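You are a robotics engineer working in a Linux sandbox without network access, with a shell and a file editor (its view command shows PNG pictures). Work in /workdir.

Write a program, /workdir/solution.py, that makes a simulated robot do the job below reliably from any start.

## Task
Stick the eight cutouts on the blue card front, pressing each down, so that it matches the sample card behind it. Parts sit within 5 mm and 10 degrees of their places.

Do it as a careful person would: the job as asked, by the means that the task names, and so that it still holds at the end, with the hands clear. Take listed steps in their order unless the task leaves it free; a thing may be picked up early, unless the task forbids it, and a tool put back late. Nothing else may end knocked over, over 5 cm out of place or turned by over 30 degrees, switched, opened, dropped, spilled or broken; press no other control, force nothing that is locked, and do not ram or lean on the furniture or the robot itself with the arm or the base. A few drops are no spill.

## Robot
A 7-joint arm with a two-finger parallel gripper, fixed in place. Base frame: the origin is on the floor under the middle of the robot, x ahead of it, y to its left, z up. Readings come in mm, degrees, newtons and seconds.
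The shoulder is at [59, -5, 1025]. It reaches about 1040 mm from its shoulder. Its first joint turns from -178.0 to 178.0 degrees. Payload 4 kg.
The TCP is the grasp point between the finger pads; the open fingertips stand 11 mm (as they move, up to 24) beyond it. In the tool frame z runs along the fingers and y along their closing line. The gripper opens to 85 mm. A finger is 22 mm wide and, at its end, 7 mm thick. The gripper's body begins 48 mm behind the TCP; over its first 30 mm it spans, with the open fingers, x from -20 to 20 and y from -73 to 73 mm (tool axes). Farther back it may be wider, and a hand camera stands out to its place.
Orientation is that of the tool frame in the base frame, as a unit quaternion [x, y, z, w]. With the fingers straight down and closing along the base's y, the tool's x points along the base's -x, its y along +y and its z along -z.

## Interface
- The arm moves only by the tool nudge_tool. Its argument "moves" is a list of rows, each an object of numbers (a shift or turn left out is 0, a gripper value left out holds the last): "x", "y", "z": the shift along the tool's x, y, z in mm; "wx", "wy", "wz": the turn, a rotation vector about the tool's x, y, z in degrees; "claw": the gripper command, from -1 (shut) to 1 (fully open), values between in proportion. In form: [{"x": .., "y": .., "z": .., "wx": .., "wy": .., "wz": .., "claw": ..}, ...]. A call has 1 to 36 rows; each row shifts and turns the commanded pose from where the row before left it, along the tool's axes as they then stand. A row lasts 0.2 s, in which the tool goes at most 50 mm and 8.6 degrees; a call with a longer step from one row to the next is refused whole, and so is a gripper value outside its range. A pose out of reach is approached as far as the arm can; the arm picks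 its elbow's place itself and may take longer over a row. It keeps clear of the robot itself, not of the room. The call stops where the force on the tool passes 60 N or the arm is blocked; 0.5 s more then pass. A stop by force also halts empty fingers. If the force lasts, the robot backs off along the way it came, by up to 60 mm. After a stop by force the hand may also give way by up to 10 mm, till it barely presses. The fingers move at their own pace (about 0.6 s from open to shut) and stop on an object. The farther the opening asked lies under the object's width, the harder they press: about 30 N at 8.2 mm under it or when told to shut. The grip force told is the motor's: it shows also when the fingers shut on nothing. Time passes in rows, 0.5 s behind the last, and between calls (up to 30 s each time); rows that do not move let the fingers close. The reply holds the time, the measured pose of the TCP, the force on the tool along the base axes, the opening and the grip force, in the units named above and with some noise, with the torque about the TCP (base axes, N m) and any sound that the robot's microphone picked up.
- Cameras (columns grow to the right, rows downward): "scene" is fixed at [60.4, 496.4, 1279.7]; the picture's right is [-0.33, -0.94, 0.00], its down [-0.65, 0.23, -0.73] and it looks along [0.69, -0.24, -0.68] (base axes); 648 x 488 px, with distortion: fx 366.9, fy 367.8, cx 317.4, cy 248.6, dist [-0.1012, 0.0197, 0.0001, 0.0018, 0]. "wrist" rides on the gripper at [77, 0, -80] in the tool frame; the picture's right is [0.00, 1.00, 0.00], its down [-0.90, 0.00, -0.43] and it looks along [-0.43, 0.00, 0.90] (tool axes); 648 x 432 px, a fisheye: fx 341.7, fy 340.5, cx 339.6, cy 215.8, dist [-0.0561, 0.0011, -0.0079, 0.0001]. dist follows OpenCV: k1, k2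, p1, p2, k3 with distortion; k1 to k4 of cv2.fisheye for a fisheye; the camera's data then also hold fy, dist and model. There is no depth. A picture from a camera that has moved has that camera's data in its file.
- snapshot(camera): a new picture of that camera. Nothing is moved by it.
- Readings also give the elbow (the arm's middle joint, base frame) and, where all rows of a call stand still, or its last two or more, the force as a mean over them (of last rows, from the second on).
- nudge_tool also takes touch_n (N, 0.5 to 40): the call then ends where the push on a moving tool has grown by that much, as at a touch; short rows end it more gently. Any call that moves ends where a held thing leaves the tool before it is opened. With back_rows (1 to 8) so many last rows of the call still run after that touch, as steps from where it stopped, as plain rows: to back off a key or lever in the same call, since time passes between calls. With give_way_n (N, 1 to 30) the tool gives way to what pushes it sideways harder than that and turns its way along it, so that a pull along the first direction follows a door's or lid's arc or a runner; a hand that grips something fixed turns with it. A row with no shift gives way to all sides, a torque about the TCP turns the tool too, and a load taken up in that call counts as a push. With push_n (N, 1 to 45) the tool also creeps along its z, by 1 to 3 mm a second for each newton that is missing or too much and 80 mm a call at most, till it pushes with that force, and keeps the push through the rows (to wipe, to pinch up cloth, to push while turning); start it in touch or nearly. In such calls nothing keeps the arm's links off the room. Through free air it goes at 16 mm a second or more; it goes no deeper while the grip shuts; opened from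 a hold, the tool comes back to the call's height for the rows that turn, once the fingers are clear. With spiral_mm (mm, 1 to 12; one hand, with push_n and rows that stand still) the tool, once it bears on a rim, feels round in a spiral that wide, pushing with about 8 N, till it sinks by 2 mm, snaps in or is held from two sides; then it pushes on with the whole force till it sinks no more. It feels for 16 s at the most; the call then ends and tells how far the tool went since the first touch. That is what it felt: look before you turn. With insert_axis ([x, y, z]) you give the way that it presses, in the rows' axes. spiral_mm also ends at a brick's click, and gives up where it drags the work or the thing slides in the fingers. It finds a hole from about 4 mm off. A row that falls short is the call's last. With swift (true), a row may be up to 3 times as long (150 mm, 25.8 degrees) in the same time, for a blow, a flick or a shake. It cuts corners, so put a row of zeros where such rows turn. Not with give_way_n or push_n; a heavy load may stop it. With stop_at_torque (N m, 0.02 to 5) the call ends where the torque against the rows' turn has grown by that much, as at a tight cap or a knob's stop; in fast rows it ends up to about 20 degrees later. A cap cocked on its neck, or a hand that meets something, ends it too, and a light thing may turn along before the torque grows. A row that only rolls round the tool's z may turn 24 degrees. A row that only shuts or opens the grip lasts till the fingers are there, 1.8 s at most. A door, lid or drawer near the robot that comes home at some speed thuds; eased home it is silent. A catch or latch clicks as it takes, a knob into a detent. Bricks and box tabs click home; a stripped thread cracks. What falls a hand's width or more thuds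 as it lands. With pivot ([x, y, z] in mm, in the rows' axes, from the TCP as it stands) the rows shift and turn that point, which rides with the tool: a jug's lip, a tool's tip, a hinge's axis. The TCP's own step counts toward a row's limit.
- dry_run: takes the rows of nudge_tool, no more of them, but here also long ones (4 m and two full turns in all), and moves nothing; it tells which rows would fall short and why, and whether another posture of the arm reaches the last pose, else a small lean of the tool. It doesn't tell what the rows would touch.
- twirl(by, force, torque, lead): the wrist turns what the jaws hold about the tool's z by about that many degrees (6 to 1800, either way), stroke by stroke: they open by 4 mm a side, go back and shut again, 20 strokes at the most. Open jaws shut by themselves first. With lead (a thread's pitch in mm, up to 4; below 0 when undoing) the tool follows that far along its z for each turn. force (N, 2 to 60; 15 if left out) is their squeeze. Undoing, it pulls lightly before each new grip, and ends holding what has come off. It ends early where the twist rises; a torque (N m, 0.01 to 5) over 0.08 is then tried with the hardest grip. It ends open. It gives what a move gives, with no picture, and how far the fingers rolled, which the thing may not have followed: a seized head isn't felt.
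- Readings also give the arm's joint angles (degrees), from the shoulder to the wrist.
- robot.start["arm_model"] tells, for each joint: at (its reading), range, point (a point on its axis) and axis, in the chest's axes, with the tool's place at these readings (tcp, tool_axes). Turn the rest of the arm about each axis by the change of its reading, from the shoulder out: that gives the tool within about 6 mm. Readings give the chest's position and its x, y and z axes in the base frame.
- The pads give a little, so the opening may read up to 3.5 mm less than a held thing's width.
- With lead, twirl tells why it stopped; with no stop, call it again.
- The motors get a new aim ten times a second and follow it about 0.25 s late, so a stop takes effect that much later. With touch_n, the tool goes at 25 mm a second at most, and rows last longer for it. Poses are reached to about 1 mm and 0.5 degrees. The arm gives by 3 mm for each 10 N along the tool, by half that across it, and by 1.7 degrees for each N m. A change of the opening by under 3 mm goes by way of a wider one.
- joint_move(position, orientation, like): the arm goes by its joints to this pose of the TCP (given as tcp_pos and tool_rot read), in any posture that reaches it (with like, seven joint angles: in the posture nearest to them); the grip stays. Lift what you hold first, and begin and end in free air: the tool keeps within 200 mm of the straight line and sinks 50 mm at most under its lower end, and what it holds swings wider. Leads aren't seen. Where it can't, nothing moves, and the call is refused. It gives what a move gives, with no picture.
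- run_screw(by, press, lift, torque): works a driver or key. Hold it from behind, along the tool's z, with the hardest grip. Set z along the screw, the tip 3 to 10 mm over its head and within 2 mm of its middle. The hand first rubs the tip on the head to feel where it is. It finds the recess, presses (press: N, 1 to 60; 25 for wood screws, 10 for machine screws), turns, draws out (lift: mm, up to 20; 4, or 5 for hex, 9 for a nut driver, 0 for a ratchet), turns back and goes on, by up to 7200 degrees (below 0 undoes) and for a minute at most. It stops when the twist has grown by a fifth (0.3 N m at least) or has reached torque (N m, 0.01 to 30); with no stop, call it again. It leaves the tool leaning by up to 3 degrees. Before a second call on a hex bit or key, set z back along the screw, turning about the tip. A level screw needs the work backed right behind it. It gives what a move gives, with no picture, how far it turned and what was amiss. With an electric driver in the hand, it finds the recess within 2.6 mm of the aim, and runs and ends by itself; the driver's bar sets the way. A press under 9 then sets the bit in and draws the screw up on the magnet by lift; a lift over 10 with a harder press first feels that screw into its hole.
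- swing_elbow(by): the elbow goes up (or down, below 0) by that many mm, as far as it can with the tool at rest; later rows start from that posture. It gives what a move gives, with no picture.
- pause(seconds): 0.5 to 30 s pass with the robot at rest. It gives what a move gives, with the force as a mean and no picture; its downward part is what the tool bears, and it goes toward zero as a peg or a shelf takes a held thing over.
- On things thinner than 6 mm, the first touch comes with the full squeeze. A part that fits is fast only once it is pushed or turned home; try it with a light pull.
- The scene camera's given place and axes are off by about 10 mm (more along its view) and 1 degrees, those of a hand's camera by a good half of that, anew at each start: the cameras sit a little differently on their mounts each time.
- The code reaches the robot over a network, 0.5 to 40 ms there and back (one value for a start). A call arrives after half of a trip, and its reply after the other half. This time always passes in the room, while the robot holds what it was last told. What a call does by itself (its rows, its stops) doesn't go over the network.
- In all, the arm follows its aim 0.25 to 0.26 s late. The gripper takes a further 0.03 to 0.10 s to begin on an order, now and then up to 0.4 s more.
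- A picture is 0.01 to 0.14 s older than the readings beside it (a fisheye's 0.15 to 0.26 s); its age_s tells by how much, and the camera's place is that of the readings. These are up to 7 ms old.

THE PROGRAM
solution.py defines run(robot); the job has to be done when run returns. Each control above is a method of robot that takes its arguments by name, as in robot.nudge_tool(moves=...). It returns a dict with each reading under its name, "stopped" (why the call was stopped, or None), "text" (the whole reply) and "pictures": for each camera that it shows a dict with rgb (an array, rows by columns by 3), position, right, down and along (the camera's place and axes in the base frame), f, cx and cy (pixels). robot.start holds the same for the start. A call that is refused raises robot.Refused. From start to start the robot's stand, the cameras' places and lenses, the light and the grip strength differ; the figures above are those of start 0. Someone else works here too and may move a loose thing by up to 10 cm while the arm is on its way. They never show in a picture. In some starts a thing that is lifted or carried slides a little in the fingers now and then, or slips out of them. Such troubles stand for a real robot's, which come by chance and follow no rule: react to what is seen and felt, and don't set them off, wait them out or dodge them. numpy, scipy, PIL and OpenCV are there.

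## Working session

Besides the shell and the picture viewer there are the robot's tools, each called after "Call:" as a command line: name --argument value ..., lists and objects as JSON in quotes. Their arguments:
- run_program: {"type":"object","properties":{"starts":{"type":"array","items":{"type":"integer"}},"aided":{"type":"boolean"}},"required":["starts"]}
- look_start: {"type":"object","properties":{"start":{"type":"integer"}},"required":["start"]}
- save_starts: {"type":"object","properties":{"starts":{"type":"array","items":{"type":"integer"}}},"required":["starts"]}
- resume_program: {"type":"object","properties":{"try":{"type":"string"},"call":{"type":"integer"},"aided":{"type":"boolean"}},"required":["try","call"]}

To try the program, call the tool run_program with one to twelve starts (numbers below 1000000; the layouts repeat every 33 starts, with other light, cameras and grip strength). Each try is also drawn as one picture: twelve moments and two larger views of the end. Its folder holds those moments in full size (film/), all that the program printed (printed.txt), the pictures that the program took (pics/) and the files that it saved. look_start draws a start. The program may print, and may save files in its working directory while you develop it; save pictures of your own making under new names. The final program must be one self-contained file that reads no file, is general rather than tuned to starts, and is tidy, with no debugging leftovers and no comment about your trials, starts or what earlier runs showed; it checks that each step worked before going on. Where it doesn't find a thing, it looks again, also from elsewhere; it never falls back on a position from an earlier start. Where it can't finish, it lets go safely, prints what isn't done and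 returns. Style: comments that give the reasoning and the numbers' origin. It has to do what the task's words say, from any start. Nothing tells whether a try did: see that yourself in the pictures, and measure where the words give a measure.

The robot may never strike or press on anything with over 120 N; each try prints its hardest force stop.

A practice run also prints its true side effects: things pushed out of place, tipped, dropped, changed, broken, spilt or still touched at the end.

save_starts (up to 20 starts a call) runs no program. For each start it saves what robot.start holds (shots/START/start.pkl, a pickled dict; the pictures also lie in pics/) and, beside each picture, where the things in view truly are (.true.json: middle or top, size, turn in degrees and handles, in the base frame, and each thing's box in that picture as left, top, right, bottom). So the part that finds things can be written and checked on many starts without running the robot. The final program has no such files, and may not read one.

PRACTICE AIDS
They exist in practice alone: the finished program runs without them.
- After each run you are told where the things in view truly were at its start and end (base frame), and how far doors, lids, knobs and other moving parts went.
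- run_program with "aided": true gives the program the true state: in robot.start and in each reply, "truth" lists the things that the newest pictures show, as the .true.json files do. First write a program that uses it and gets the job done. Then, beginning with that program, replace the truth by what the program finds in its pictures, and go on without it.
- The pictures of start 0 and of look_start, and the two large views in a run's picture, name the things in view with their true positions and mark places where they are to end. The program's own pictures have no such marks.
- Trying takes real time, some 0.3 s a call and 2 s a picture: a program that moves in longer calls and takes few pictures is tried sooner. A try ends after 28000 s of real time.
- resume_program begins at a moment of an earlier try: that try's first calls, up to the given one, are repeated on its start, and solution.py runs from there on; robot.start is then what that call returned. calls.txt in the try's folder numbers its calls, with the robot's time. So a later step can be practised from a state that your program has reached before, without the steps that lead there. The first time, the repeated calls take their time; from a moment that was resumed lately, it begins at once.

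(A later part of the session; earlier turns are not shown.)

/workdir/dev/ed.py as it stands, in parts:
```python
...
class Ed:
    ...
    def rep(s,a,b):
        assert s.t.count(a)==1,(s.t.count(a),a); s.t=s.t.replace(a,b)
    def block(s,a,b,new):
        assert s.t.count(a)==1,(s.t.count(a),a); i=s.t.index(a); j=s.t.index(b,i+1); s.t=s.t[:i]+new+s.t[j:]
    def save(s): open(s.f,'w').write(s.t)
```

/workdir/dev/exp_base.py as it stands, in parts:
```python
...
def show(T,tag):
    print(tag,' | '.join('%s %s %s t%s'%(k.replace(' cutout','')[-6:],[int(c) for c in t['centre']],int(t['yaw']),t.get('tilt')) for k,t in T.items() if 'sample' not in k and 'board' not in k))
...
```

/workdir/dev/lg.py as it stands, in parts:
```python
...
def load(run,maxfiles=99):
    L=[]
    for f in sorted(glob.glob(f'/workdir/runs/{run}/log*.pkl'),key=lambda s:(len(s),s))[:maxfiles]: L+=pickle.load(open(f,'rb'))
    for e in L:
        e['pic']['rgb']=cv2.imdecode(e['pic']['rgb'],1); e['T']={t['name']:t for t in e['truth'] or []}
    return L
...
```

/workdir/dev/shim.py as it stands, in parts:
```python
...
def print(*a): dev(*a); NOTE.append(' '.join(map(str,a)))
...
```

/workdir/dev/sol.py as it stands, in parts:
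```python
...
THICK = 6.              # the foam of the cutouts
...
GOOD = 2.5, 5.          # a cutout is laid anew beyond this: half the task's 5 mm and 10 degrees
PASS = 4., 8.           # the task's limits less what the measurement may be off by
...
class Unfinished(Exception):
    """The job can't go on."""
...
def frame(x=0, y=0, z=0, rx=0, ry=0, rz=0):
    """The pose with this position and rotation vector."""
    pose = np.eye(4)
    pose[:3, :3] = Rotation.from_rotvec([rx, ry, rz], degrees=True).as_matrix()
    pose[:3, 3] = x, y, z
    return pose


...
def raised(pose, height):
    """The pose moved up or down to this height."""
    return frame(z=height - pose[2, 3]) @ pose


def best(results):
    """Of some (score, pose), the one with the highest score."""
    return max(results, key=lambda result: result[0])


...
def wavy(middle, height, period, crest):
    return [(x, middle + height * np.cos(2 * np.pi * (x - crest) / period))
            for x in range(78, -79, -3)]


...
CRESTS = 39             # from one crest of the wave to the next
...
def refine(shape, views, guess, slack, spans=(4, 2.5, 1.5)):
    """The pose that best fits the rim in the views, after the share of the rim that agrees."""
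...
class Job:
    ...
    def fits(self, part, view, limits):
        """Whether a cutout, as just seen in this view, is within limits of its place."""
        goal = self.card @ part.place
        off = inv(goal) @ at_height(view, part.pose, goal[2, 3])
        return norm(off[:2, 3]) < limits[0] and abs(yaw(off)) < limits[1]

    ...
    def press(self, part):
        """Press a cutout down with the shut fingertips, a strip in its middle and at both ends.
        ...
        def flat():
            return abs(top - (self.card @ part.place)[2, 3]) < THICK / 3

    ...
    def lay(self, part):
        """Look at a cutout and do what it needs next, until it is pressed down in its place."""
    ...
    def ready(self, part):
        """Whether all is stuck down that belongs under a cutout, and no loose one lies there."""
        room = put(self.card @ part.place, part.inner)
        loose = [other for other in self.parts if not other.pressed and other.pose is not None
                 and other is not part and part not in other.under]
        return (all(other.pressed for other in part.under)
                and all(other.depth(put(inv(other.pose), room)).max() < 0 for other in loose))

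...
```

```bash
cd /workdir; cat dev/build.sh; ls dev; cat dev/shim.py 2>/dev/null | head -150
```

```text
#!/bin/bash
cd /workdir/dev; (cat sol.py; sed "s/@DROP@/${1:-0}/" shim.py) > ../solution.py; python -m py_compile ../solution.py
__pycache__
a.txt
aided.py
aided2.py
aided3.py
b.txt
ba.py
ba3.pkl
base.py
build.sh
c_fish.pkl
c_greeting.pkl
c_sample.pkl
c_sand_bank.pkl
c_seashell.pkl
c_seaweed.pkl
c_turtle_body.pkl
c_turtle_shell.pkl
c_wave.pkl
cache.py
cache2.py
cache3.py
cam.py
card.png
chk.py
chk2.py
chk3.py
col.py
data.py
e1.py
e10.py
e11.py
e12.py
e13.py
e14.py
e2.py
e3.py
e4.py
e5.py
e6.py
e7.py
e8.py
e9.py
ed.py
exp1.py
exp2.py
exp3.py
exp4.py
exp_base.py
harness.py
harness2.py
hbuild.sh
kin.py
lg.py
models.pkl
mounts.pkl
o.png
p1.py
p2.py
p3.py
p4.py
p5.py
p6.py
p7.py
p_body0.png
p_body1.png
p_body2.png
p_fish0.png
p_greet0.png
p_sand0.png
p_sand1.png
p_sea0.png
p_shell0.png
p_wave0.png
p_wave1.png
p_weed0.png
picks.py
prep.pkl
rect1.py
relay.py
room.py
room2.py
samp.py
scan.py
shapes.py
shim.py
sol.py
sol_half.py
sol_v1.py
sol_v2.py
sol_v3.py
sol_v4.py
sol_v5.py
sol_v6.py
t1.py
t2.py
t3.py
t4.py
t5.py
t6.py
t7.py
t8.py
t9.py
v.png
vis.py


# ================================================================ DEV SHIM
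import pickle, time, traceback, builtins, zlib
DROP=@DROP@
np.set_printoptions(precision=1, suppress=True, linewidth=200)
LOG=[]; TRUTH={}; LINES=[]; CUR=['']; NOTE=[]
def dev(*a): LINES.append(' '.join(map(str,a)))
def print(*a): dev(*a); NOTE.append(' '.join(map(str,a)))
class Spy:
    def __init__(s,robot):
        s.r=robot; s.start=robot.start; s.Refused=robot.Refused; s.t=0; s.drop=False; s.dropped=set(); s.n=0; s.fmax=0
        s.rng=np.random.default_rng(zlib.crc32(robot.start['pictures']['wrist']['rgb'].tobytes()))
    def __getattr__(s,n):
        f=getattr(s.r,n)
        def g(**k):
            fake=False; s.n+=1
            if s.drop and n=='nudge_tool' and 'touch_n' not in k and sum(np.hypot(m.get('x',0),m.get('y',0)) for m in k['moves'])>60:
                rows=k['moves']; s.drop=False; fake=True
                i=int(s.rng.integers(0,2)) if s.rng.random()<.6 else int(s.rng.integers(0,len(rows)-2))
                rows[i]['claw']=min(1,(s.last_w+14)/42.5-1); k['moves']=rows[:i+5]
                if i==0:
                    c=s.rng.uniform(.1,1)
                    for q in 'xy': rows[0][q]*=c; rows[1][q]*=c
            r=f(**k); s.last=r; s.last_w=r.get('gripper_width',getattr(s,'last_w',0))
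            if fake: r=dict(r,stopped='(test) the held thing left the tool')
            if 'time' in r: s.t=r['time']
            if 'ft_force' in r: s.fmax=max(s.fmax,norm(r['ft_force']))
            if 'out of reach' in r['text']: print('   SHORT',r['text'][:200])
            if r['stopped'] and ('touch_n' not in k or k['touch_n']>10) and not fake: print('   STOP',s.n,r['stopped'][:70])
            if n=='snapshot':
                s.truth=r.get('truth') or []; TRUTH.update({t['name']:t for t in s.truth})
            return r
        return g
def tpose(part):
    t=TRUTH.get(part.name+' cutout')
    return None if t is None else frame(*(np.array(t['centre'])+[0,0,3]),rz=t['yaw'])
def ttilt(part): return TRUTH.get(part.name+' cutout',{}).get('tilt')
def dif(a,b):
    if a is None or b is None: return None
    d=inv(a)@b; return np.r_[d[:3,3],yaw(d)]
def wrap(cls,name,after):
    f=getattr(cls,name)
    def g(self,*a,**k):
        r=f(self,*a,**k); after(self,r,*a,**k); return r
    setattr(cls,name,g)
def _look(j,v):
    pic=dict(v.lens); pic['rgb']=cv2.imencode('.png',pic['rgb'])[1]
    tag='/'.join(f.name for f in traceback.extract_stack() if f.name not in('g','_look','look_at','run','_run','<module>','<listcomp>','lay'))[-40:]
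    LOG.append(dict(pic=pic,truth=j.robot.truth,p=v.tool[:3,3],R=v.tool[:3,:3],w=v.opening,tag=tag+' '+CUR[0],mount=j.mount,tint=j.tint,sample=j.sample,card=j.card,call=j.robot.n))
wrap(Job,'look',_look)
wrap(Job,'find_card',lambda j,r:dev('card',j.card[:3,3],yaw(j.card)))
wrap(Job,'feel_card',lambda j,r,*a:dev('felt',j.card[:3,3]))
wrap(Job,'calibrate',lambda j,r:dev('cal',j.card[:3,3],round(yaw(j.card),2),'mount',j.mount[:3,3],'tint',j.tint*100))
wrap(Job,'read_sample',lambda j,r:dev('sample',(inv(j.card)@j.sample)[:3,3],' '.join(p.name[-5:]+str(dif(np.eye(4),p.place)) for p in j.parts)))
wrap(Job,'survey',lambda j,r:dev('survey',' '.join(p.name[-5:]+str(dif(tpose(p),p.pose)) for p in j.parts)))
def _fits(j,r,p,v,lim):
    if FACE.depth(put(inv(j.card),p.pose[:3,3]))<0: return
    g=j.card@p.place; dev('  fits',p.name,r,'seen',dif(g,at_height(v,p.pose,g[2,3])),'true',dif(g,tpose(p)),'card',j.card[:2,3],round(yaw(j.card),1))
wrap(Job,'fits',_fits)
wrap(Job,'measure',lambda j,r,p,v:dev(f'{j.robot.t:.0f}s call {j.robot.n} log {len(LOG)-1} measure',p.name,'err',dif(tpose(p),p.pose),'tilt %.0f true'%np.degrees(np.arccos(min(1,p.pose[2,2]))),ttilt(p),'at',dif(j.card,p.pose)))
wrap(Job,'choose_grip',lambda j,r,p:dev('  grip',np.array(r[0].way),r[0].angles,'gap',r[2],'width %.1f'%r[0].width))
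def _pick(j,r,p,g,gap):
    dev('  held %.1f'%j.arm.opening)
    if DROP and p.name not in j.robot.dropped: j.robot.dropped.add(p.name); j.robot.drop=True
wrap(Job,'pick',_pick)
wrap(Arm,'push',lambda a,r,f:dev('  push',r,a.robot.last['ft_force'],a.position[2]))
def _touch(a,r,pos,beyond=0):
    dev('  touch',beyond,r,a.position-pos, 'F',a.robot.last['ft_force'])
wrap(Arm,'touch',_touch)
_lay=Job.lay
def lay(j,p): CUR[0]=p.name; return _lay(j,p)
Job.lay=lay
_rec=recognise
def recognise(part,views,guess,reach,turn=180):
    r=_rec(part,views,guess,reach,turn)
    if r is None: dev('  not recognised',part.name,reach,'log',len(LOG)-1,'guess off',dif(tpose(part),guess),'tilt',ttilt(part))
    elif reach==20 and turn==25: dev('  hand: seen',dif(guess,at_height(views[0],r,guess[2,3])),'true',dif(guess,tpose(part)),ttilt(part),'cardz',TRUTH.get('blue card front',{}).get('foot_top_z'))
    return r
_run=run
def run(robot):
    spy=Spy(robot); t0=time.process_time()
    try: _run(spy)
    finally:
        builtins.print('; '.join(f'{k} x{n}' if n>1 else k for k,n in Counter(NOTE).items() if not(DROP and 'slipped' in k))[-700:])
        builtins.print('cpu',round(time.process_time()-t0),'pictures',len(LOG),'fmax',round(spy.fmax))
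        open('dev.txt','w').write('\n'.join(LINES)+'\n')
        for i in range(0,min(len(LOG),240),30): pickle.dump(LOG[i:i+30],open(f'log{i//30}.pkl','wb'))
```

```bash
cd /workdir; python - <<'E'
import pickle
L=[]
for i in range(4): L+=pickle.load(open(f'runs/046_start79/log{i}.pkl','rb'))
for i in range(74,81):
    print(i,L[i]['tag'],L[i]['call'])
    for t in L[i]['truth']:
        if any(k in t['name'] for k in ('turtle','blue card','wave','sand','fish','seaweed')) and 'sample' not in t['name']: print('   ',t['name'],t['centre'],t['yaw'],t.get('tilt'))
E
sed -n 375,392p runs/046_start79/calls.txt | cut -c1-200; cat dev/relay.py; cat dev/ed.py
```

```text
74 as_main/_run_code/assemble/move/put_down turtle shell 367
    sand bank cutout [584.0, 188.0, 754.0] -45.0 0
    wave cutout [647.0, 251.0, 754.0] -45.0 0
    turtle body cutout [614.0, 224.0, 754.0] -33.0 0
    seaweed cutout [567.0, 268.0, 754.0] -46.0 0
    fish cutout [660.0, 179.0, 754.0] -45.0 0
    turtle shell cutout [608.0, 225.0, 787.0] -33.0 10
    blue card front [616.0, 219.0, 750.0] -45.0 0
75 n_module_as_main/_run_code/assemble/find turtle shell 375
    sand bank cutout [585.0, 188.0, 754.0] -45.0 0
    wave cutout [647.0, 252.0, 754.0] -45.0 0
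    turtle body cutout [614.0, 224.0, 754.0] -33.0 0
    seaweed cutout [567.0, 268.0, 754.0] -46.0 0
    fish cutout [660.0, 180.0, 754.0] -45.0 0
    turtle shell cutout [608.0, 228.0, 760.0] -34.0 0
    blue card front [616.0, 219.0, 750.0] -45.0 0
76 _as_main/_run_code/assemble/move/measure turtle shell 377
    sand bank cutout [585.0, 188.0, 754.0] -45.0 0
    wave cutout [647.0, 252.0, 754.0] -45.0 0
    turtle body cutout [614.0, 224.0, 754.0] -33.0 0
    seaweed cutout [567.0, 268.0, 754.0] -46.0 0
    fish cutout [660.0, 180.0, 754.0] -45.0 0
    turtle shell cutout [608.0, 228.0, 760.0] -34.0 0
    blue card front [616.0, 219.0, 750.0] -45.0 0
77 as_main/_run_code/assemble/move/put_down turtle shell 387
    sand bank cutout [583.0, 190.0, 776.0] -52.0 0
    wave cutout [652.0, 246.0, 776.0] -51.0 0
    turtle body cutout [616.0, 222.0, 776.0] -32.0 0
    seaweed cutout [575.0, 271.0, 776.0] -52.0 0
    fish cutout [657.0, 173.0, 776.0] -51.0 0
    turtle shell cutout [610.0, 227.0, 782.0] -33.0 0
    blue card front [617.0, 217.0, 772.0] -51.0 0
78 n_module_as_main/_run_code/assemble/find turtle shell 395
    sand bank cutout [584.0, 189.0, 757.0] -52.0 0
    wave cutout [653.0, 245.0, 757.0] -51.0 0
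    turtle body cutout [617.0, 222.0, 757.0] -32.0 0
    seaweed cutout [576.0, 271.0, 757.0] -52.0 0
    fish cutout [658.0, 172.0, 757.0] -51.0 0
    turtle shell cutout [611.0, 226.0, 763.0] -33.0 0
    blue card front [618.0, 216.0, 753.0] -51.0 0
79 ode/assemble/find/track_card/track_board turtle shell 397
    sand bank cutout [584.0, 189.0, 757.0] -52.0 0
    wave cutout [653.0, 245.0, 757.0] -51.0 0
    turtle body cutout [617.0, 222.0, 757.0] -32.0 0
    seaweed cutout [576.0, 271.0, 757.0] -52.0 0
    fish cutout [658.0, 172.0, 757.0] -51.0 0
    turtle shell cutout [611.0, 226.0, 763.0] -33.0 0
    blue card front [618.0, 216.0, 753.0] -51.0 0
80 n_module_as_main/_run_code/assemble/find turtle shell 416
    sand bank cutout [584.0, 190.0, 757.0] -52.0 0
    wave cutout [653.0, 245.0, 757.0] -51.0 0
    turtle body cutout [618.0, 222.0, 757.0] -32.0 0
    seaweed cutout [576.0, 271.0, 757.0] -52.0 0
    fish cutout [658.0, 172.0, 757.0] -51.0 0
    turtle shell cutout [612.0, 226.0, 763.0] -33.0 0
    blue card front [619.0, 217.0, 753.0] -51.0 0
375 663.9 s snapshot
376 666.4 s nudge_tool
377 666.4 s snapshot
378 668.9 s nudge_tool
379 671.0 s nudge_tool
380 672.9 s nudge_tool
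381 674.4 s nudge_tool
382 675.9 s nudge_tool
383 677.1 s nudge_tool
384 678.8 s nudge_tool
385 680.1 s nudge_tool
386 681.2 s nudge_tool
387 681.2 s snapshot
388 683.0 s nudge_tool
389 685.5 s nudge_tool
390 687.0 s nudge_tool
391 688.3 s nudge_tool
392 689.6 s nudge_tool

# ======== force every cutout to be laid again RELAY times
_f=Job.fits; NRE=Counter()
def fits(j,p,v,lim):
    r=_f(j,p,v,lim)
    if r and NRE[p.name]<1: NRE[p.name]+=1; return False
    return r
Job.fits=fits
import re
class Ed:
    def __init__(s,f='/workdir/dev/sol.py'): s.f=f; s.t=open(f).read()
    def rep(s,a,b):
        assert s.t.count(a)==1,(s.t.count(a),a); s.t=s.t.replace(a,b)
    def block(s,a,b,new):
        assert s.t.count(a)==1,(s.t.count(a),a); i=s.t.index(a); j=s.t.index(b,i+1); s.t=s.t[:i]+new+s.t[j:]
    def save(s): open(s.f,'w').write(s.t)
```

```bash
cd /workdir/dev; python - <<'E'
from ed import Ed
e=Ed()
e.rep('''  3. lays the cutouts, lower layer first: it measures each where it lies, in the hand and
     after letting go, lays it anew if it is off or has fallen, and presses it down,
  4. presses all down once more, checks the finished card and mends what is off.
''','''  3. lays the cutouts, lower layer first: it measures each where it lies, in the hand and
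     after letting go, lays it anew if it is off or has fallen, and presses it down,
  4. checks the card after either layer, presses all down once more and mends what is off.
''')
e.rep('''    doubts: the turns that the outline leaves in doubt, between which the print has to decide.
    """

    def __init__(self, name, colour, corners, grips, twofold=False, doubts=(), **looks):
        super().__init__(colour, corners, **looks)
        self.name, self.grips, self.twofold, self.doubts = name, grips, twofold, doubts
''','''    twins: poses that the coarse search may take for the right one, as the rim will show.
    doubts: the turns that even the rim leaves in doubt, between which the print has to decide.
    """

    def __init__(self, name, colour, corners, grips, twofold=False, twins=(), doubts=(), **looks):
        super().__init__(colour, corners, **looks)
        self.name, self.grips = name, grips
        self.twofold, self.twins, self.doubts = twofold, twins, doubts
''')
e.rep('''[(-78, -14), (78, -14)] + wavy(11.5, 2.5, 104, 16.5),
               STRIP_GRIPS),''','''[(-78, -14), (78, -14)] + wavy(11.5, 2.5, 104, 16.5),
               STRIP_GRIPS, twins=[frame(rz=180)]),''')
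e.rep('''wavy(-10, 2, CRESTS, 0)[::-1],
               STRIP_GRIPS),''','''wavy(-10, 2, CRESTS, 0)[::-1],
               STRIP_GRIPS, twins=[frame(rz=180), frame(-CRESTS), frame(CRESTS)]),''')
e.rep('''    # The coarse search hardly tells a strip's wavy side from its straight one, or one crest from
    # the next.
    twins = [frame(rz=180), frame(-CRESTS), frame(CRESTS)] if part.strip else []
    return best(refine(part, views, poses[0] @ twin, slack) for twin in [frame()] + twins)
''','''    return best(refine(part, views, poses[0] @ twin, slack) for twin in (frame(), *part.twins))
''')
e.rep('''        def flat():
            return abs(top - (self.card @ part.place)[2, 3]) < THICK / 3

        arm, pose = self.arm, raised(part.pose, (self.card @ part.place)[2, 3])
''','''        def flat():
            return -THICK / 3 < top - (self.card @ part.place)[2, 3] < THICK / 3 + cover

        arm, pose = self.arm, raised(part.pose, (self.card @ part.place)[2, 3])
        # The fingertips may come down on a cutout that lies on this one, and press through it.
        cover = THICK * any(part in other.under and other.pressed for other in self.parts)
''')
e.rep('''                # Neither peel off a pressed cutout nor go on for ever for the sake of a millimetre.
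                if flat and self.fits(part, view, PASS if part.pressed or moves > 3 else GOOD):
''','''                # For the sake of a millimetre, neither go on for ever, nor peel off a cutout that
                # is pressed down or that may take the one under it along.
                limits = PASS if moves > 3 or part.pressed or part.under else GOOD
                if flat and self.fits(part, view, limits):
''')
e.block('''    def assemble(self):''','''

def run(robot):''','''    def complete(self, parts):
        """Lay these cutouts, then once more those that were disturbed; returns what is left."""
        todo = [part for part in parts if not part.pressed]
        for _ in range(3):
            for part in todo:
                try:
                    if self.ready(part):
                        self.lay(part)
                except Unfinished as trouble:
                    part.pressed = False
                    print(f'Going on with the others: {trouble}.')
            # A nudge of a few newtons loosens a cutout without moving it, so once all are there
            # they are pressed again, the covered ones through those that lie on them.
            if all(part.pressed for part in self.parts):
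                for part in self.parts:
                    if not any(part in other.under for other in self.parts):
                        part.pressed = self.press(part)
            strays = self.strays([part for part in parts if part.pressed])
            todo = [part for part in parts if part in strays or not part.pressed]
            if not todo:
                break
        return todo

    def assemble(self):
        """Complete the lower layer while it is still open to mending, then the whole card."""
        self.complete([part for part in self.parts if not part.under])
        left = self.complete(self.parts)
        if left:
            raise Unfinished('not in place: ' + ', '.join(part.name for part in left))
''')
e.save()
E
awk 'length>100' sol.py; python -m py_compile sol.py; tail -30 sol.py; sed -n 60,140p ../runs/046_start88/dev.txt | cut -c1-170
```

```text
            if all(part.pressed for part in self.parts):
                for part in self.parts:
                    if not any(part in other.under for other in self.parts):
                        part.pressed = self.press(part)
            strays = self.strays([part for part in parts if part.pressed])
            todo = [part for part in parts if part in strays or not part.pressed]
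            if not todo:
                break
        return todo

    def assemble(self):
        """Complete the lower layer while it is still open to mending, then the whole card."""
        self.complete([part for part in self.parts if not part.under])
        left = self.complete(self.parts)
        if left:
            raise Unfinished('not in place: ' + ', '.join(part.name for part in left))


def run(robot):
    job = Job(robot)
    try:
        job.prepare()
        job.assemble()
        # The last look was from above with open fingers, so the hand is clear already.
        print('All eight cutouts are pressed down in their places.')
    except (Unfinished, Mishap, robot.Refused) as trouble:
        left = ', '.join(part.name for part in job.parts if not part.pressed) or 'the last check'
        print(f'Stopped: {trouble}. Not done: {left}.')
        job.let_go()
        job.arm.go(job.arm.position + 60 * UP)
  push 11.6 [-4.8, -1.9, 11.6] 780.7
  touch 8 True [-0.4 -0.1  0.4] F [-1.0, -1.1, 1.0]
  push 12.6 [-5.0, -2.9, 12.6] 780.8
  fits wave True seen [1.6 1.1 0.  0.2] true [0.9 1.2 0.3 0.5] card [580.2 324.9] -44.8
384s call 204 log 40 measure turtle body err [-0.6 -0.3 -0.3  0.1] tilt 0 true 0 at [188.8  34.4  11.   -0. ]
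  grip [  0.   0. -90.] [-134.9    0.     0. ] gap 6 width 71.9
  touch 0 False [-0.   0.  -0.1] F [1.2, 0.4, -0.4]
  held 71.6
Trying the turtle body again: it slipped out of the fingers.
  not recognised turtle body 15 log 41 guess off [-129.8  -20.2   -3.3    8.2] tilt 8
  not recognised turtle body 15 log 41 guess off [-129.8  -20.2   -3.3    8.2] tilt 8
423s call 224 log 45 measure turtle body err [ 0.2 -0.3 -1.8 -0.3] tilt 6 true 8 at [152.5  29.    7.5   1.4]
  grip [2. 0. 0.] [-43.3   0.    0. ] gap 6 width 57.3
  touch 0 False [ 0.1 -0.1 -0.5] F [0.0, 0.6, -0.2]
  held 57.2
  hand: seen [ 1.  -0.3 -0.1  0.5] true [0.1 0.  2.  0.2] 7 cardz [749.0, 751.0]
  touch 8 True [-0.3 -0.8  4.6] F [-0.4, -1.0, -1.2]
  fits turtle body True seen [ 0.8  0.3  0.  -1. ] true [ 0.2  0.9  0.3 -1. ] card [579.2 324.4] -44.2
  touch 8 True [0.2 0.4 0.3] F [0.2, 0.1, -0.2]
  push 12.6 [-4.1, -3.3, 12.6] 780.7
  fits turtle body True seen [ 0.7  0.5  0.  -1. ] true [ 0.5  0.8  0.3 -1.1] card [579.  324.6] -44.1
472s call 256 log 50 measure fish err [-0.1 -0.6 -0.3  0.1] tilt 1 true 0 at [-169.5   33.5   11.    -0.8]
  grip [0. 0. 0.] [-44.9   0.    0. ] gap 6 width 19.7
  touch 0 False [-0.4  0.4 -0.2] F [-0.2, -0.5, -1.5]
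  held 19.2
Trying the fish again: it slipped out of the fingers.
  not recognised fish 15 log 51 guess off [145.6 -29.9  -2.3  -4.9] tilt 15
  not recognised fish 15 log 51 guess off [145.6 -29.9  -2.3  -4.9] tilt 15
505s call 274 log 55 measure fish err [ 0.1 -0.7 -0.6  0.2] tilt 13 true 15 at [-146.3   27.1    7.7    4.9]
  grip [ 8. -0.  0.] [-39.8   0.    0. ] gap 6 width 19.8
  touch 0 False [-0.3  1.  -0.4] F [-0.6, 0.4, 1.0]
  held 19.3
  hand: seen [ 0.6  0.4  0.1 -0.3] true [-0.2  0.4  0.5  0.7] 14 cardz [749.0, 751.0]
  touch 8 True [0.2 0.5 3.6] F [-0.3, -0.2, 0.3]
  fits fish True seen [-1.7  1.6  0.  -0.2] true [-1.7  1.   0.3 -0.1] card [579.5 324.8] -44.6
  touch 8 True [0.9 0.1 0.3] F [0.6, -0.2, 0.8]
  push 12.8 [-3.6, -2.2, 12.8] 780.7
  fits fish True seen [-1.7  1.7  0.  -0.1] true [-1.9  1.4  0.3 -0.1] card [579.3 324.4] -44.7
559s call 306 log 60 measure turtle shell err [ 0.1  0.4 -0.3  0.7] tilt 1 true 0 at [-260.    32.5   11.     0.4]
  grip [0. 0. 0.] [-44.3   0.    0. ] gap 6 width 36.4
  touch 0 False [-0.1 -0.2 -0.3] F [-0.7, -0.1, 0.4]
  held 35.8
Trying the turtle shell again: it slipped out of the fingers.
  not recognised turtle shell 15 log 61 guess off [132.6  -9.7   0.7   8.3] tilt 0
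  not recognised turtle shell 15 log 61 guess off [132.6  -9.7   0.7   8.3] tilt 0
590s call 324 log 65 measure turtle shell err [-0.4 -0.3 -0.3  0.9] tilt 1 true 0 at [-257.8   29.3   11.    -0.4]
  grip [0. 0. 0.] [-45.1   0.    0. ] gap 6 width 36.5
  touch 0 False [-1.  -0.   0.5] F [0.0, 0.5, -0.4]
  held 36.0
  hand: seen [ 0.2 -0.9  0.   0.6] true [-0.3 -0.3  0.  -1. ] 0 cardz [749.0, 751.0]
  touch 8 True [0.7 0.2 0.2] F [-0.5, -0.3, 0.3]
  fits turtle shell True seen [ 1.1  1.4  0.  -1. ] true [ 1.1  1.8  0.3 -2.3] card [579.  324.7] -44.2
  touch 8 True [-0.8 -0.5  0.4] F [-1.4, -1.4, 1.6]
  push 11.1 [-3.9, -2.8, 11.1] 786.7
  fits turtle shell True seen [ 1.1  1.9  0.  -1.2] true [ 1.7  2.4  0.3 -2.3] card [579.2 324.5] -44.2
642s call 354 log 70 measure greeting err [-0.3 -0.7  1.8  0.2] tilt 1 true 0 at [-213.5  103.8   13.2   -0.7]
  grip [0. 0. 0.] [-44.8   0.    0. ] gap 6 width 18.1
  touch 0 False [-0.6 -0.2  0.4] F [0.2, 0.8, 0.1]
  held 18.2
Trying the greeting again: it slipped out of the fingers.
  not recognised greeting 15 log 71 guess off [101.5 -79.6   0.7   0.5] tilt 0
  not recognised greeting 15 log 71 guess off [101.5 -79.6   0.7   0.5] tilt 0
676s call 372 log 75 measure greeting err [-0.6 -0.2  0.2  0.2] tilt 1 true 0 at [-215.2   99.3   11.6   -0.1]
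  grip [0. 0. 0.] [-44.8   0.    0. ] gap 6 width 18.0
  touch 0 False [0.2 0.4 0.7] F [-0.2, 0.2, -0.3]
  held 17.8
  hand: seen [ 0.3 -0.3  0.  -0.2] true [-0.2  0.3 -0.4 -0.2] 1 cardz [749.0, 751.0]
  touch 8 True [ 0.1 -0.6  0.4] F [-0.2, 0.0, 0.5]
  fits greeting True seen [1.3 0.  0.  0.5] true [ 1.  -0.1  0.3  0.8] card [580.3 325. ] -44.8
  touch 8 True [0.8 0.6 0.1] F [-1.7, -0.2, 1.4]
  push 12.0 [-4.6, -2.7, 12.0] 786.3
  fits greeting True seen [1.4 0.6 0.  0.5] true [1.2 0.8 0.3 0.8] card [580.6 325.5] -44.9
729s call 402 log 80 measure seashell err [ 0.1 -0.  -0.3 -1. ] tilt 1 true 0 at [215.2 109.   11.   -1.2]
  grip [  0.   0. -90.] [-136.   18.    0.] gap 6 width 20.3
  touch 0 False [ 0.1 -1.4 -0.8] F [-0.1, -0.3, 0.3]
  held 20.2
Trying the seashell again: it slipped out of the fingers.
  not recognised seashell 15 log 81 guess off [-110.2  -93.4    7.7   -3.7] tilt 0
  not recognised seashell 15 log 81 guess off [-110.2  -93.4    7.7   -3.7] tilt 0
770s call 420 log 85 measure seashell err [-1.   0.1 -0.3 -0.3] tilt 0 true 0 at [196.9  92.7   4.1   2.5]
  grip [0. 0. 0.] [-42.3 -24.    0. ] gap 6 width 18.9
```

```bash
cd /workdir/dev; python - <<'E'
from ed import Ed
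e=Ed()
e.rep('''        todo = [part for part in parts if not part.pressed]
        for _ in range(3):
''','''        todo = [part for part in parts if not part.pressed]
        for _ in range(4):
''')
e.save()
E
cp sol.py sol_v7.py; ./build.sh 1
```

```text
(no output)
```

Call:
run_program --starts '[88,79,86,87]' --aided true

```text
start 88: the program ran to its end; ended at 961 s after 527 calls; force stops 0; side effects: none; picture: runs/047_start88/film.png
truly, at the start (base frame, mm): sand bank cutout middle [396.0, 445.0, 759.0], turned -45.0 degrees; wave cutout middle [700.0, 141.0, 759.0], turned -45.0 degrees; turtle body cutout middle [739.0, 216.0, 759.0], turned -45.0 degrees; seaweed cutout middle [802.0, 152.0, 759.0], turned -45.0 degrees; fish cutout middle [480.0, 467.0, 759.0], turned -45.0 degrees; turtle shell cutout middle [417.0, 530.0, 759.0], turned -45.0 degrees; greeting cutout middle [499.0, 548.0, 759.0], turned -45.0 degrees; seashell cutout middle [809.0, 251.0, 759.0], turned -45.0 degrees; blue card front middle [580.0, 325.0, 750.0], turned -45.0 degrees; card project board middle [615.0, 361.0, 748.0], turned -45.0 degrees; sample card middle [689.0, 434.0, 807.0], turned -45.0 degrees
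truly, at the end (base frame, mm): sand bank cutout middle [549.0, 294.0, 754.0], turned -45.0 degrees; wave cutout middle [614.0, 358.0, 754.0], turned -45.0 degrees; turtle body cutout middle [580.0, 330.0, 754.0], turned -33.0 degrees; seaweed cutout middle [532.0, 377.0, 754.0], turned -47.0 degrees; fish cutout middle [627.0, 287.0, 754.0], turned -45.0 degrees; turtle shell cutout middle [575.0, 334.0, 760.0], turned -33.0 degrees; greeting cutout middle [524.0, 318.0, 760.0], turned -45.0 degrees; seashell cutout middle [585.0, 257.0, 760.0], turned -46.0 degrees; blue card front middle [581.0, 326.0, 750.0], turned -45.0 degrees; card project board middle [616.0, 361.0, 748.0], turned -45.0 degrees; sample card middle [690.0, 435.0, 807.0], turned -45.0 degrees; turtle project board middle [742.0, 488.0, 571.0], turned -45.0 degrees
All eight cutouts are pressed down in their places.
cpu 105 pictures 94 fmax 14

start 79: the program ran to its end; ended at 932 s after 514 calls; force stops 0; side effects: none; picture: runs/047_start79/film.png
truly, at the start (base frame, mm): sand bank cutout middle [431.0, 339.0, 759.0], turned -45.0 degrees; wave cutout middle [735.0, 35.0, 759.0], turned -45.0 degrees; turtle body cutout middle [774.0, 110.0, 759.0], turned -45.0 degrees; seaweed cutout middle [838.0, 46.0, 759.0], turned -45.0 degrees; fish cutout middle [516.0, 361.0, 759.0], turned -45.0 degrees; turtle shell cutout middle [453.0, 424.0, 759.0], turned -45.0 degrees; greeting cutout middle [534.0, 442.0, 759.0], turned -45.0 degrees; seashell cutout middle [845.0, 145.0, 759.0], turned -45.0 degrees; blue card front middle [615.0, 219.0, 750.0], turned -45.0 degrees
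truly, at the end (base frame, mm): sand bank cutout middle [585.0, 188.0, 754.0], turned -46.0 degrees; wave cutout middle [648.0, 252.0, 754.0], turned -44.0 degrees; turtle body cutout middle [616.0, 225.0, 754.0], turned -33.0 degrees; seaweed cutout middle [569.0, 268.0, 754.0], turned -44.0 degrees; fish cutout middle [660.0, 182.0, 754.0], turned -45.0 degrees; turtle shell cutout middle [612.0, 226.0, 760.0], turned -35.0 degrees; greeting cutout middle [560.0, 210.0, 760.0], turned -45.0 degrees; seashell cutout middle [621.0, 151.0, 760.0], turned -45.0 degrees; blue card front middle [617.0, 219.0, 750.0], turned -45.0 degrees; card project board middle [651.0, 255.0, 748.0], turned -45.0 degrees; sample card middle [725.0, 329.0, 807.0], turned -45.0 degrees
All eight cutouts are pressed down in their places.
cpu 113 pictures 92 fmax 15

start 86: the program ran to its end; ended at 1165 s after 636 calls; force stops 0; side effects: none; picture: runs/047_start86/film.png
truly, at the start (base frame, mm): sand bank cutout middle [290.0, 410.0, 759.0], turned -45.0 degrees; wave cutout middle [594.0, 106.0, 759.0], turned -45.0 degrees; turtle body cutout middle [632.0, 181.0, 759.0], turned -45.0 degrees; seaweed cutout middle [696.0, 116.0, 759.0], turned -45.0 degrees; fish cutout middle [374.0, 432.0, 759.0], turned -45.0 degrees; turtle shell cutout middle [311.0, 495.0, 759.0], turned -45.0 degrees; greeting cutout middle [392.0, 513.0, 759.0], turned -45.0 degrees; seashell cutout middle [703.0, 215.0, 759.0], turned -45.0 degrees; blue card front middle [474.0, 290.0, 750.0], turned -45.0 degrees; card project board middle [509.0, 325.0, 748.0], turned -45.0 degrees; sample card middle [583.0, 399.0, 807.0], turned -45.0 degrees
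truly, at the end (base frame, mm): sand bank cutout middle [422.0, 286.0, 756.0], turned -49.0 degrees; wave cutout middle [490.0, 345.0, 756.0], turned -48.0 degrees; turtle body cutout middle [455.0, 319.0, 756.0], turned -37.0 degrees; seaweed cutout middle [411.0, 367.0, 758.0], turned -49.0 degrees; fish cutout middle [497.0, 273.0, 755.0], turned -49.0 degrees; turtle shell cutout middle [451.0, 326.0, 762.0], turned -34.0 degrees; greeting cutout middle [399.0, 311.0, 763.0], turned -49.0 degrees; seashell cutout middle [456.0, 247.0, 761.0], turned -49.0 degrees; blue card front middle [455.0, 314.0, 752.0], turned -49.0 degrees; card project board middle [509.0, 324.0, 748.0], turned -45.0 degrees; sample card middle [582.0, 399.0, 807.0], turned -45.0 degrees
Trying the greeting again: a finger met something beside it. x4; All eight cutouts are pressed down in their places.
cpu 134 pictures 111 fmax 15

start 87: the program ran to its end; ended at 991 s after 525 calls; force stops 0; side effects: none; picture: runs/047_start87/film.png
truly, at the start (base frame, mm): sand bank cutout middle [431.0, 339.0, 759.0], turned -45.0 degrees; wave cutout middle [735.0, 35.0, 759.0], turned -45.0 degrees; turtle body cutout middle [774.0, 110.0, 759.0], turned -45.0 degrees; seaweed cutout middle [838.0, 46.0, 759.0], turned -45.0 degrees; fish cutout middle [516.0, 361.0, 759.0], turned -45.0 degrees; turtle shell cutout middle [453.0, 424.0, 759.0], turned -45.0 degrees; greeting cutout middle [534.0, 442.0, 759.0], turned -45.0 degrees; seashell cutout middle [845.0, 145.0, 759.0], turned -45.0 degrees; blue card front middle [615.0, 219.0, 750.0], turned -45.0 degrees
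truly, at the end (base frame, mm): sand bank cutout middle [586.0, 188.0, 754.0], turned -45.0 degrees; wave cutout middle [651.0, 252.0, 754.0], turned -45.0 degrees; turtle body cutout middle [616.0, 224.0, 754.0], turned -33.0 degrees; seaweed cutout middle [570.0, 269.0, 754.0], turned -45.0 degrees; fish cutout middle [661.0, 180.0, 754.0], turned -45.0 degrees; turtle shell cutout middle [613.0, 227.0, 760.0], turned -33.0 degrees; greeting cutout middle [560.0, 210.0, 760.0], turned -45.0 degrees; seashell cutout middle [622.0, 150.0, 760.0], turned -45.0 degrees; blue card front middle [617.0, 219.0, 750.0], turned -45.0 degrees; card project board middle [651.0, 255.0, 748.0], turned -45.0 degrees; sample card middle [725.0, 329.0, 807.0], turned -45.0 degrees
Trying the greeting again: the fingers did not close on it.; All eight cutouts are pressed down in their places.
cpu 105 pictures 96 fmax 15
```

```bash
cd /workdir; grep -n "" runs/047_start86/dev.txt | sed -n 60,175p | cut -c1-175
```

```text
60:  touch 0 False [-0.1 -0.3  0. ] F [0.0, -0.5, -0.7]
61:  held 22.3
62:  hand: seen [ 0.5 -0.2  0.   0.2] true [ 0.3 -0.6 -0.  -0.3] 0 cardz [749.0, 751.0]
63:  touch 8 True [0.  0.  0.4] F [0.0, -0.1, 0.7]
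64:  fits wave True seen [-0.   0.3  0.   0.2] true [ 0.1  0.3  0.2 -0.3] card [474.2 290.1] -45.0
65:  touch 8 True [-0.5  0.   0.3] F [0.2, 0.9, 0.6]
66:  push 11.6 [-3.2, -2.1, 11.6] 780.8
67:  touch 8 True [-0.2  0.6  0.3] F [-0.5, 0.6, 0.6]
68:  push 12.2 [-3.8, -2.3, 12.2] 780.7
69:  touch 8 True [-0.2 -0.4  0.1] F [-0.6, -0.6, 0.6]
70:  push 12.6 [-3.3, -1.9, 12.6] 780.5
71:  fits wave True seen [0.1 0.2 0.  0.2] true [-0.   0.1  0.2 -0.4] card [474.4 290.1] -44.9
72:427s call 232 log 44 measure turtle body err [ 0.7 -0.6 -0.2 -0. ] tilt 1 true 0 at [190.   34.2  11.   -0.1]
73:  grip [  0.   0. -90.] [-135.    0.    0.] gap 6 width 71.9
74:  touch 0 False [ 0.3 -0.  -0.4] F [-0.3, -0.3, -0.8]
75:  held 71.8
76:Trying the turtle body again: it slipped out of the fingers.
77:  fits turtle body False seen [29.8 -3.6  0.  -0.6] true [29.4 -3.9  0.2 -1.1] card [474.1 290.3] -45.0
78:451s call 247 log 47 measure turtle body err [ 0.8  0.2 -0.2  0.5] tilt 0 true 0 at [26.3  5.7  6.1 11.5]
79:  grip [  0.   0. -90.] [-123.5    0.     0. ] gap 6 width 71.9
80:  touch 0 False [ 0.3 -0.  -0.3] F [0.0, 0.8, 0.6]
81:  held 71.5
82:  hand: seen [-0.7 -0.7  0.  -0.1] true [-0.9 -0.3 -0.3 -0.4] 0 cardz [771.0, 774.0]
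83:  touch 8 True [0.8 0.3 2.7] F [-0.2, 0.0, 0.2]
84:  fits turtle body True seen [ 0.9  0.9  0.  -0.5] true [30.4 -4.   2.2  4.4] card [452.5 312.6] -49.5
85:  touch 8 True [0.2 0.3 2.5] F [0.3, -0.6, 0.1]
86:  push 11.7 [-2.3, -1.6, 11.7] 783.0
87:  touch 30 True [-0.2  0.7  1.7] F [0.1, -0.5, 1.9]
88:  touch 30 True [ 0.4 -0.5  0.4] F [-0.2, -0.6, 1.5]
89:felt [452.5 312.6 751.8]
90:  fits turtle body False seen [31.2 -3.8  0.   4. ] true [30.5 -3.6  1.2  4.3] card [452.1 312.3] -49.4
91:526s call 292 log 53 measure turtle body err [ 0.6 -0.3 -0.4 -0.2] tilt 2 true 1 at [27.2  5.9  6.7 16.2]
92:  grip [  0.   0. -90.] [-123.2    0.     0. ] gap 6 width 72.0
93:  touch 0 False [ 0.3  0.7 -0.2] F [0.1, 0.1, -0.8]
94:  held 71.8
95:  hand: seen [-0.1  0.1 -0.  -0. ] true [-0.2  1.2  0.4  0.1] 1 cardz [749.0, 755.0]
96:  touch 8 True [ 0.2 -0.5  1.4] F [0.0, 0.1, 0.3]
97:  fits turtle body True seen [ 1.1 -0.6  0.   0.3] true [ 0.7 -0.7  1.2  0.3] card [452.1 312.9] -49.5
98:  touch 8 True [ 0.6 -0.5  1.6] F [0.7, -0.3, 0.7]
99:  push 11.8 [-2.3, -2.2, 11.8] 783.0
100:  fits turtle body True seen [ 1.3 -0.6  0.   0.2] true [ 1.1 -0.8  1.2  0.3] card [451.8 313.2] -49.5
101:578s call 327 log 59 measure fish err [ 0.1 -0.8 -0.  -0. ] tilt 1 true 0 at [-140.1   18.    10.1    4.4]
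102:  grip [0. 0. 0.] [-45.   0.   0.] gap 6 width 19.7
103:  touch 0 False [ 0.3 -0.5 -0.1] F [0.5, 0.9, -0.3]
104:  held 19.3
105:Trying the fish again: it slipped out of the fingers.
106:  not recognised fish 15 log 60 guess off [ 96.4 -17.1  -4.2  -5. ] tilt 0
107:  not recognised fish 15 log 60 guess off [ 96.4 -17.1  -4.2  -5. ] tilt 0
108:609s call 345 log 64 measure fish err [ 0.5 -0.4 -1.1  0.3] tilt 1 true 0 at [-139.7   17.7    9.     6.6]
109:  grip [0. 0. 0.] [-42.7   0.    0. ] gap 6 width 19.7
110:  touch 0 False [ 0.5  0.5 -0.7] F [-0.3, -0.6, 0.4]
111:  held 19.4
112:  hand: seen [2.7 0.7 0.  0.1] true [ 2.2  0.9  0.5 -0. ] 1 cardz [749.0, 755.0]
113:  touch 8 True [ 0.5 -0.1  0.4] F [-0.5, -0.6, 0.4]
114:  fits fish True seen [-0.7 -0.1  0.  -0.6] true [-0.7  0.   0.2 -1.2] card [452.3 312.4] -49.0
115:  touch 8 True [ 0.4 -0.3  0.2] F [0.2, -0.5, 0.9]
116:  push 13.8 [-3.3, -3.4, 13.8] 781.8
117:  fits fish True seen [-0.6 -0.2  0.  -0.5] true [-0.3 -0.1  0.2 -1.1] card [452.2 312.8] -49.1
118:  fits seaweed True seen [ 0.8  0.5  0.  -0.7] true [ 0.2  1.   2.2 -0.7] card [452.4 312.6] -49.2
119:  fits sand bank True seen [-0.3  0.5  0.   0.3] true [-0.8  0.5  1.2  0.2] card [452.4 312.6] -49.2
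120:  fits wave True seen [ 0.5  0.4  0.  -0.2] true [-0.3 -0.1  1.2 -0.1] card [452.4 312.6] -49.2
121:  fits turtle body True seen [ 1.2 -0.3  0.  -0. ] true [ 0.3 -0.6  1.2  0.1] card [452.4 312.6] -49.2
122:  fits fish True seen [-0.7 -0.3  0.  -0.4] true [-0.6  0.   0.2 -1. ] card [452.4 312.6] -49.2
123:663s call 380 log 71 measure turtle shell err [ 0.6  0.3 -1.3  0.6] tilt 1 true 0 at [-229.9   12.5    8.9    4.8]
124:  grip [0. 0. 0.] [-44.4   0.    0. ] gap 6 width 36.5
125:  touch 0 False [-0.6 -0.3 -0.7] F [-1.3, 0.0, 0.3]
126:  held 36.0
127:Trying the turtle shell again: it slipped out of the fingers.
128:  not recognised turtle shell 15 log 72 guess off [112.6 -16.6   4.8   6.2] tilt 14
129:  not recognised turtle shell 15 log 72 guess off [112.6 -16.6   4.8   6.2] tilt 14
130:697s call 399 log 76 measure turtle shell err [-0.2 -0.6 -0.4  0.8] tilt 12 true 14 at [-121.5    4.9    6.8    7. ]
131:  grip [0. 0. 0.] [-42.2   0.    0. ] gap 6 width 36.8
132:  touch 0 False [ 0.4 -0.2  0.1] F [0.3, -0.7, 0.3]
133:  held 35.0
134:  hand: seen [ 3.1  3.3 -0.6 -2.4] true [ 0.1  4.6  1.9 -1.8] 19 cardz [749.0, 755.0]
135:  touch 8 True [0.3 0.4 4.5] F [0.9, 0.6, 1.4]
136:  fits turtle shell True seen [-1.7  2.1  0.   2.4] true [-2.5  2.3  1.2  1.7] card [451.6 311.8] -49.1
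137:  touch 8 True [ 0.4 -0.1  1.7] F [0.1, 0.1, 0.1]
138:  push 13.1 [-2.0, -1.1, 13.1] 789.0
139:  fits turtle shell True seen [-1.7  1.9  0.   2.4] true [-1.9  2.2  1.2  1.7] card [452.2 312.2] -49.2
140:750s call 432 log 82 measure greeting err [   0.2    0.6   -0.2 -179.8] tilt 1 true 0 at [-190.3   84.3   10.  -175.6]
141:  grip [0. 0. 0.] [-224.8    0.     0. ] gap 6 width 18.0
142:  touch 0 False [-0.3  0.   0. ] F [-0.1, 0.1, -0.6]
143:  held 17.9
144:Trying the greeting again: it slipped out of the fingers.
145:  not recognised greeting 15 log 83 guess off [100.7 -91.7   8.8 176.6] tilt 0
146:  not recognised greeting 15 log 83 guess off [100.7 -91.7   8.8 176.6] tilt 0
147:794s call 451 log 87 measure greeting err [  -0.    -0.1    0.1 -179.8] tilt 1 true 0 at [-139.7   41.     3.3 -176.6]
148:  grip [0. 0. 0.] [-225.8    0.     0. ] gap 6 width 18.1
149:  touch 0 True [ 0.5 -0.1  5.9] F [0.0, -0.5, 0.6]
150:Trying the greeting again: a finger met something beside it.
151:816s call 460 log 89 measure greeting err [  -0.     0.    -0.  -179.8] tilt 0 true 0 at [-139.7   41.1    3.1 -176.6]
152:  grip [-16.   0.   0.] [-225.8    0.     0. ] gap 6 width 18.0
153:  touch 0 True [ 0.3 -0.5  5.9] F [-1.0, -1.2, 1.8]
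154:Trying the greeting again: a finger met something beside it.
155:840s call 470 log 91 measure greeting err [  -0.1    0.    -0.1 -179.8] tilt 0 true 0 at [-139.8   41.1    3.1 -176.6]
156:  grip [-8.  0.  0.] [-225.8    0.     0. ] gap 6 width 18.0
157:  touch 0 True [ 0.7 -0.2  6. ] F [-0.2, -0.3, 0.7]
158:Trying the greeting again: a finger met something beside it.
159:864s call 480 log 93 measure greeting err [  -0.1    0.1   -0.2 -179.8] tilt 0 true 0 at [-139.8   41.2    3.  -176.7]
160:  grip [-8. -0.  0.] [-225.8    0.     0. ] gap 6 width 18.0
161:  touch 0 True [-0.3 -0.1  6. ] F [-0.5, 0.0, 1.2]
162:Trying the greeting again: a finger met something beside it.
163:887s call 490 log 95 measure greeting err [  -0.1    0.3   -0.1 -179.8] tilt 0 true 0 at [-139.8   41.4    3.1 -176.6]
164:  grip [-24.   0.   0.] [-225.8    0.     0. ] gap 6 width 18.0
165:  touch 0 False [ 0.3  0.2 -0. ] F [-0.7, -0.4, -0.5]
166:  held 17.8
167:  hand: seen [ 0.8 -0.1 -0.  -0.3] true [ -0.   -0.3   0.2 179.9] 0 cardz [749.0, 755.0]
168:  touch 8 True [0.5 0.2 1.6] F [-0.2, -0.2, -0.8]
169:  fits greeting True seen [-0.5 -1.5  0.  -0.1] true [ -0.8  -1.2   2.2 180. ] card [451.8 311.9] -48.9
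170:  touch 8 True [ 0.7 -0.2  2.2] F [0.7, -0.2, 0.3]
171:  push 12.3 [-1.9, -3.1, 12.3] 789.4
172:  fits greeting True seen [-0.6 -1.5  0.  -0.1] true [  -0.2   -1.     2.2 -179.9] card [452.4 312.5] -49.0
173:951s call 523 log 101 measure seashell err [ 0.2  0.4 -0.5  0.3] tilt 1 true 0 at [238.2 125.6   9.7   4.3]
174:  grip [  0.   0. -90.] [-134.7    0.     0. ] gap 6 width 20.3
175:  touch 0 False [ 1.   0.  -0.3] F [0.7, 0.2, 0.1]
```

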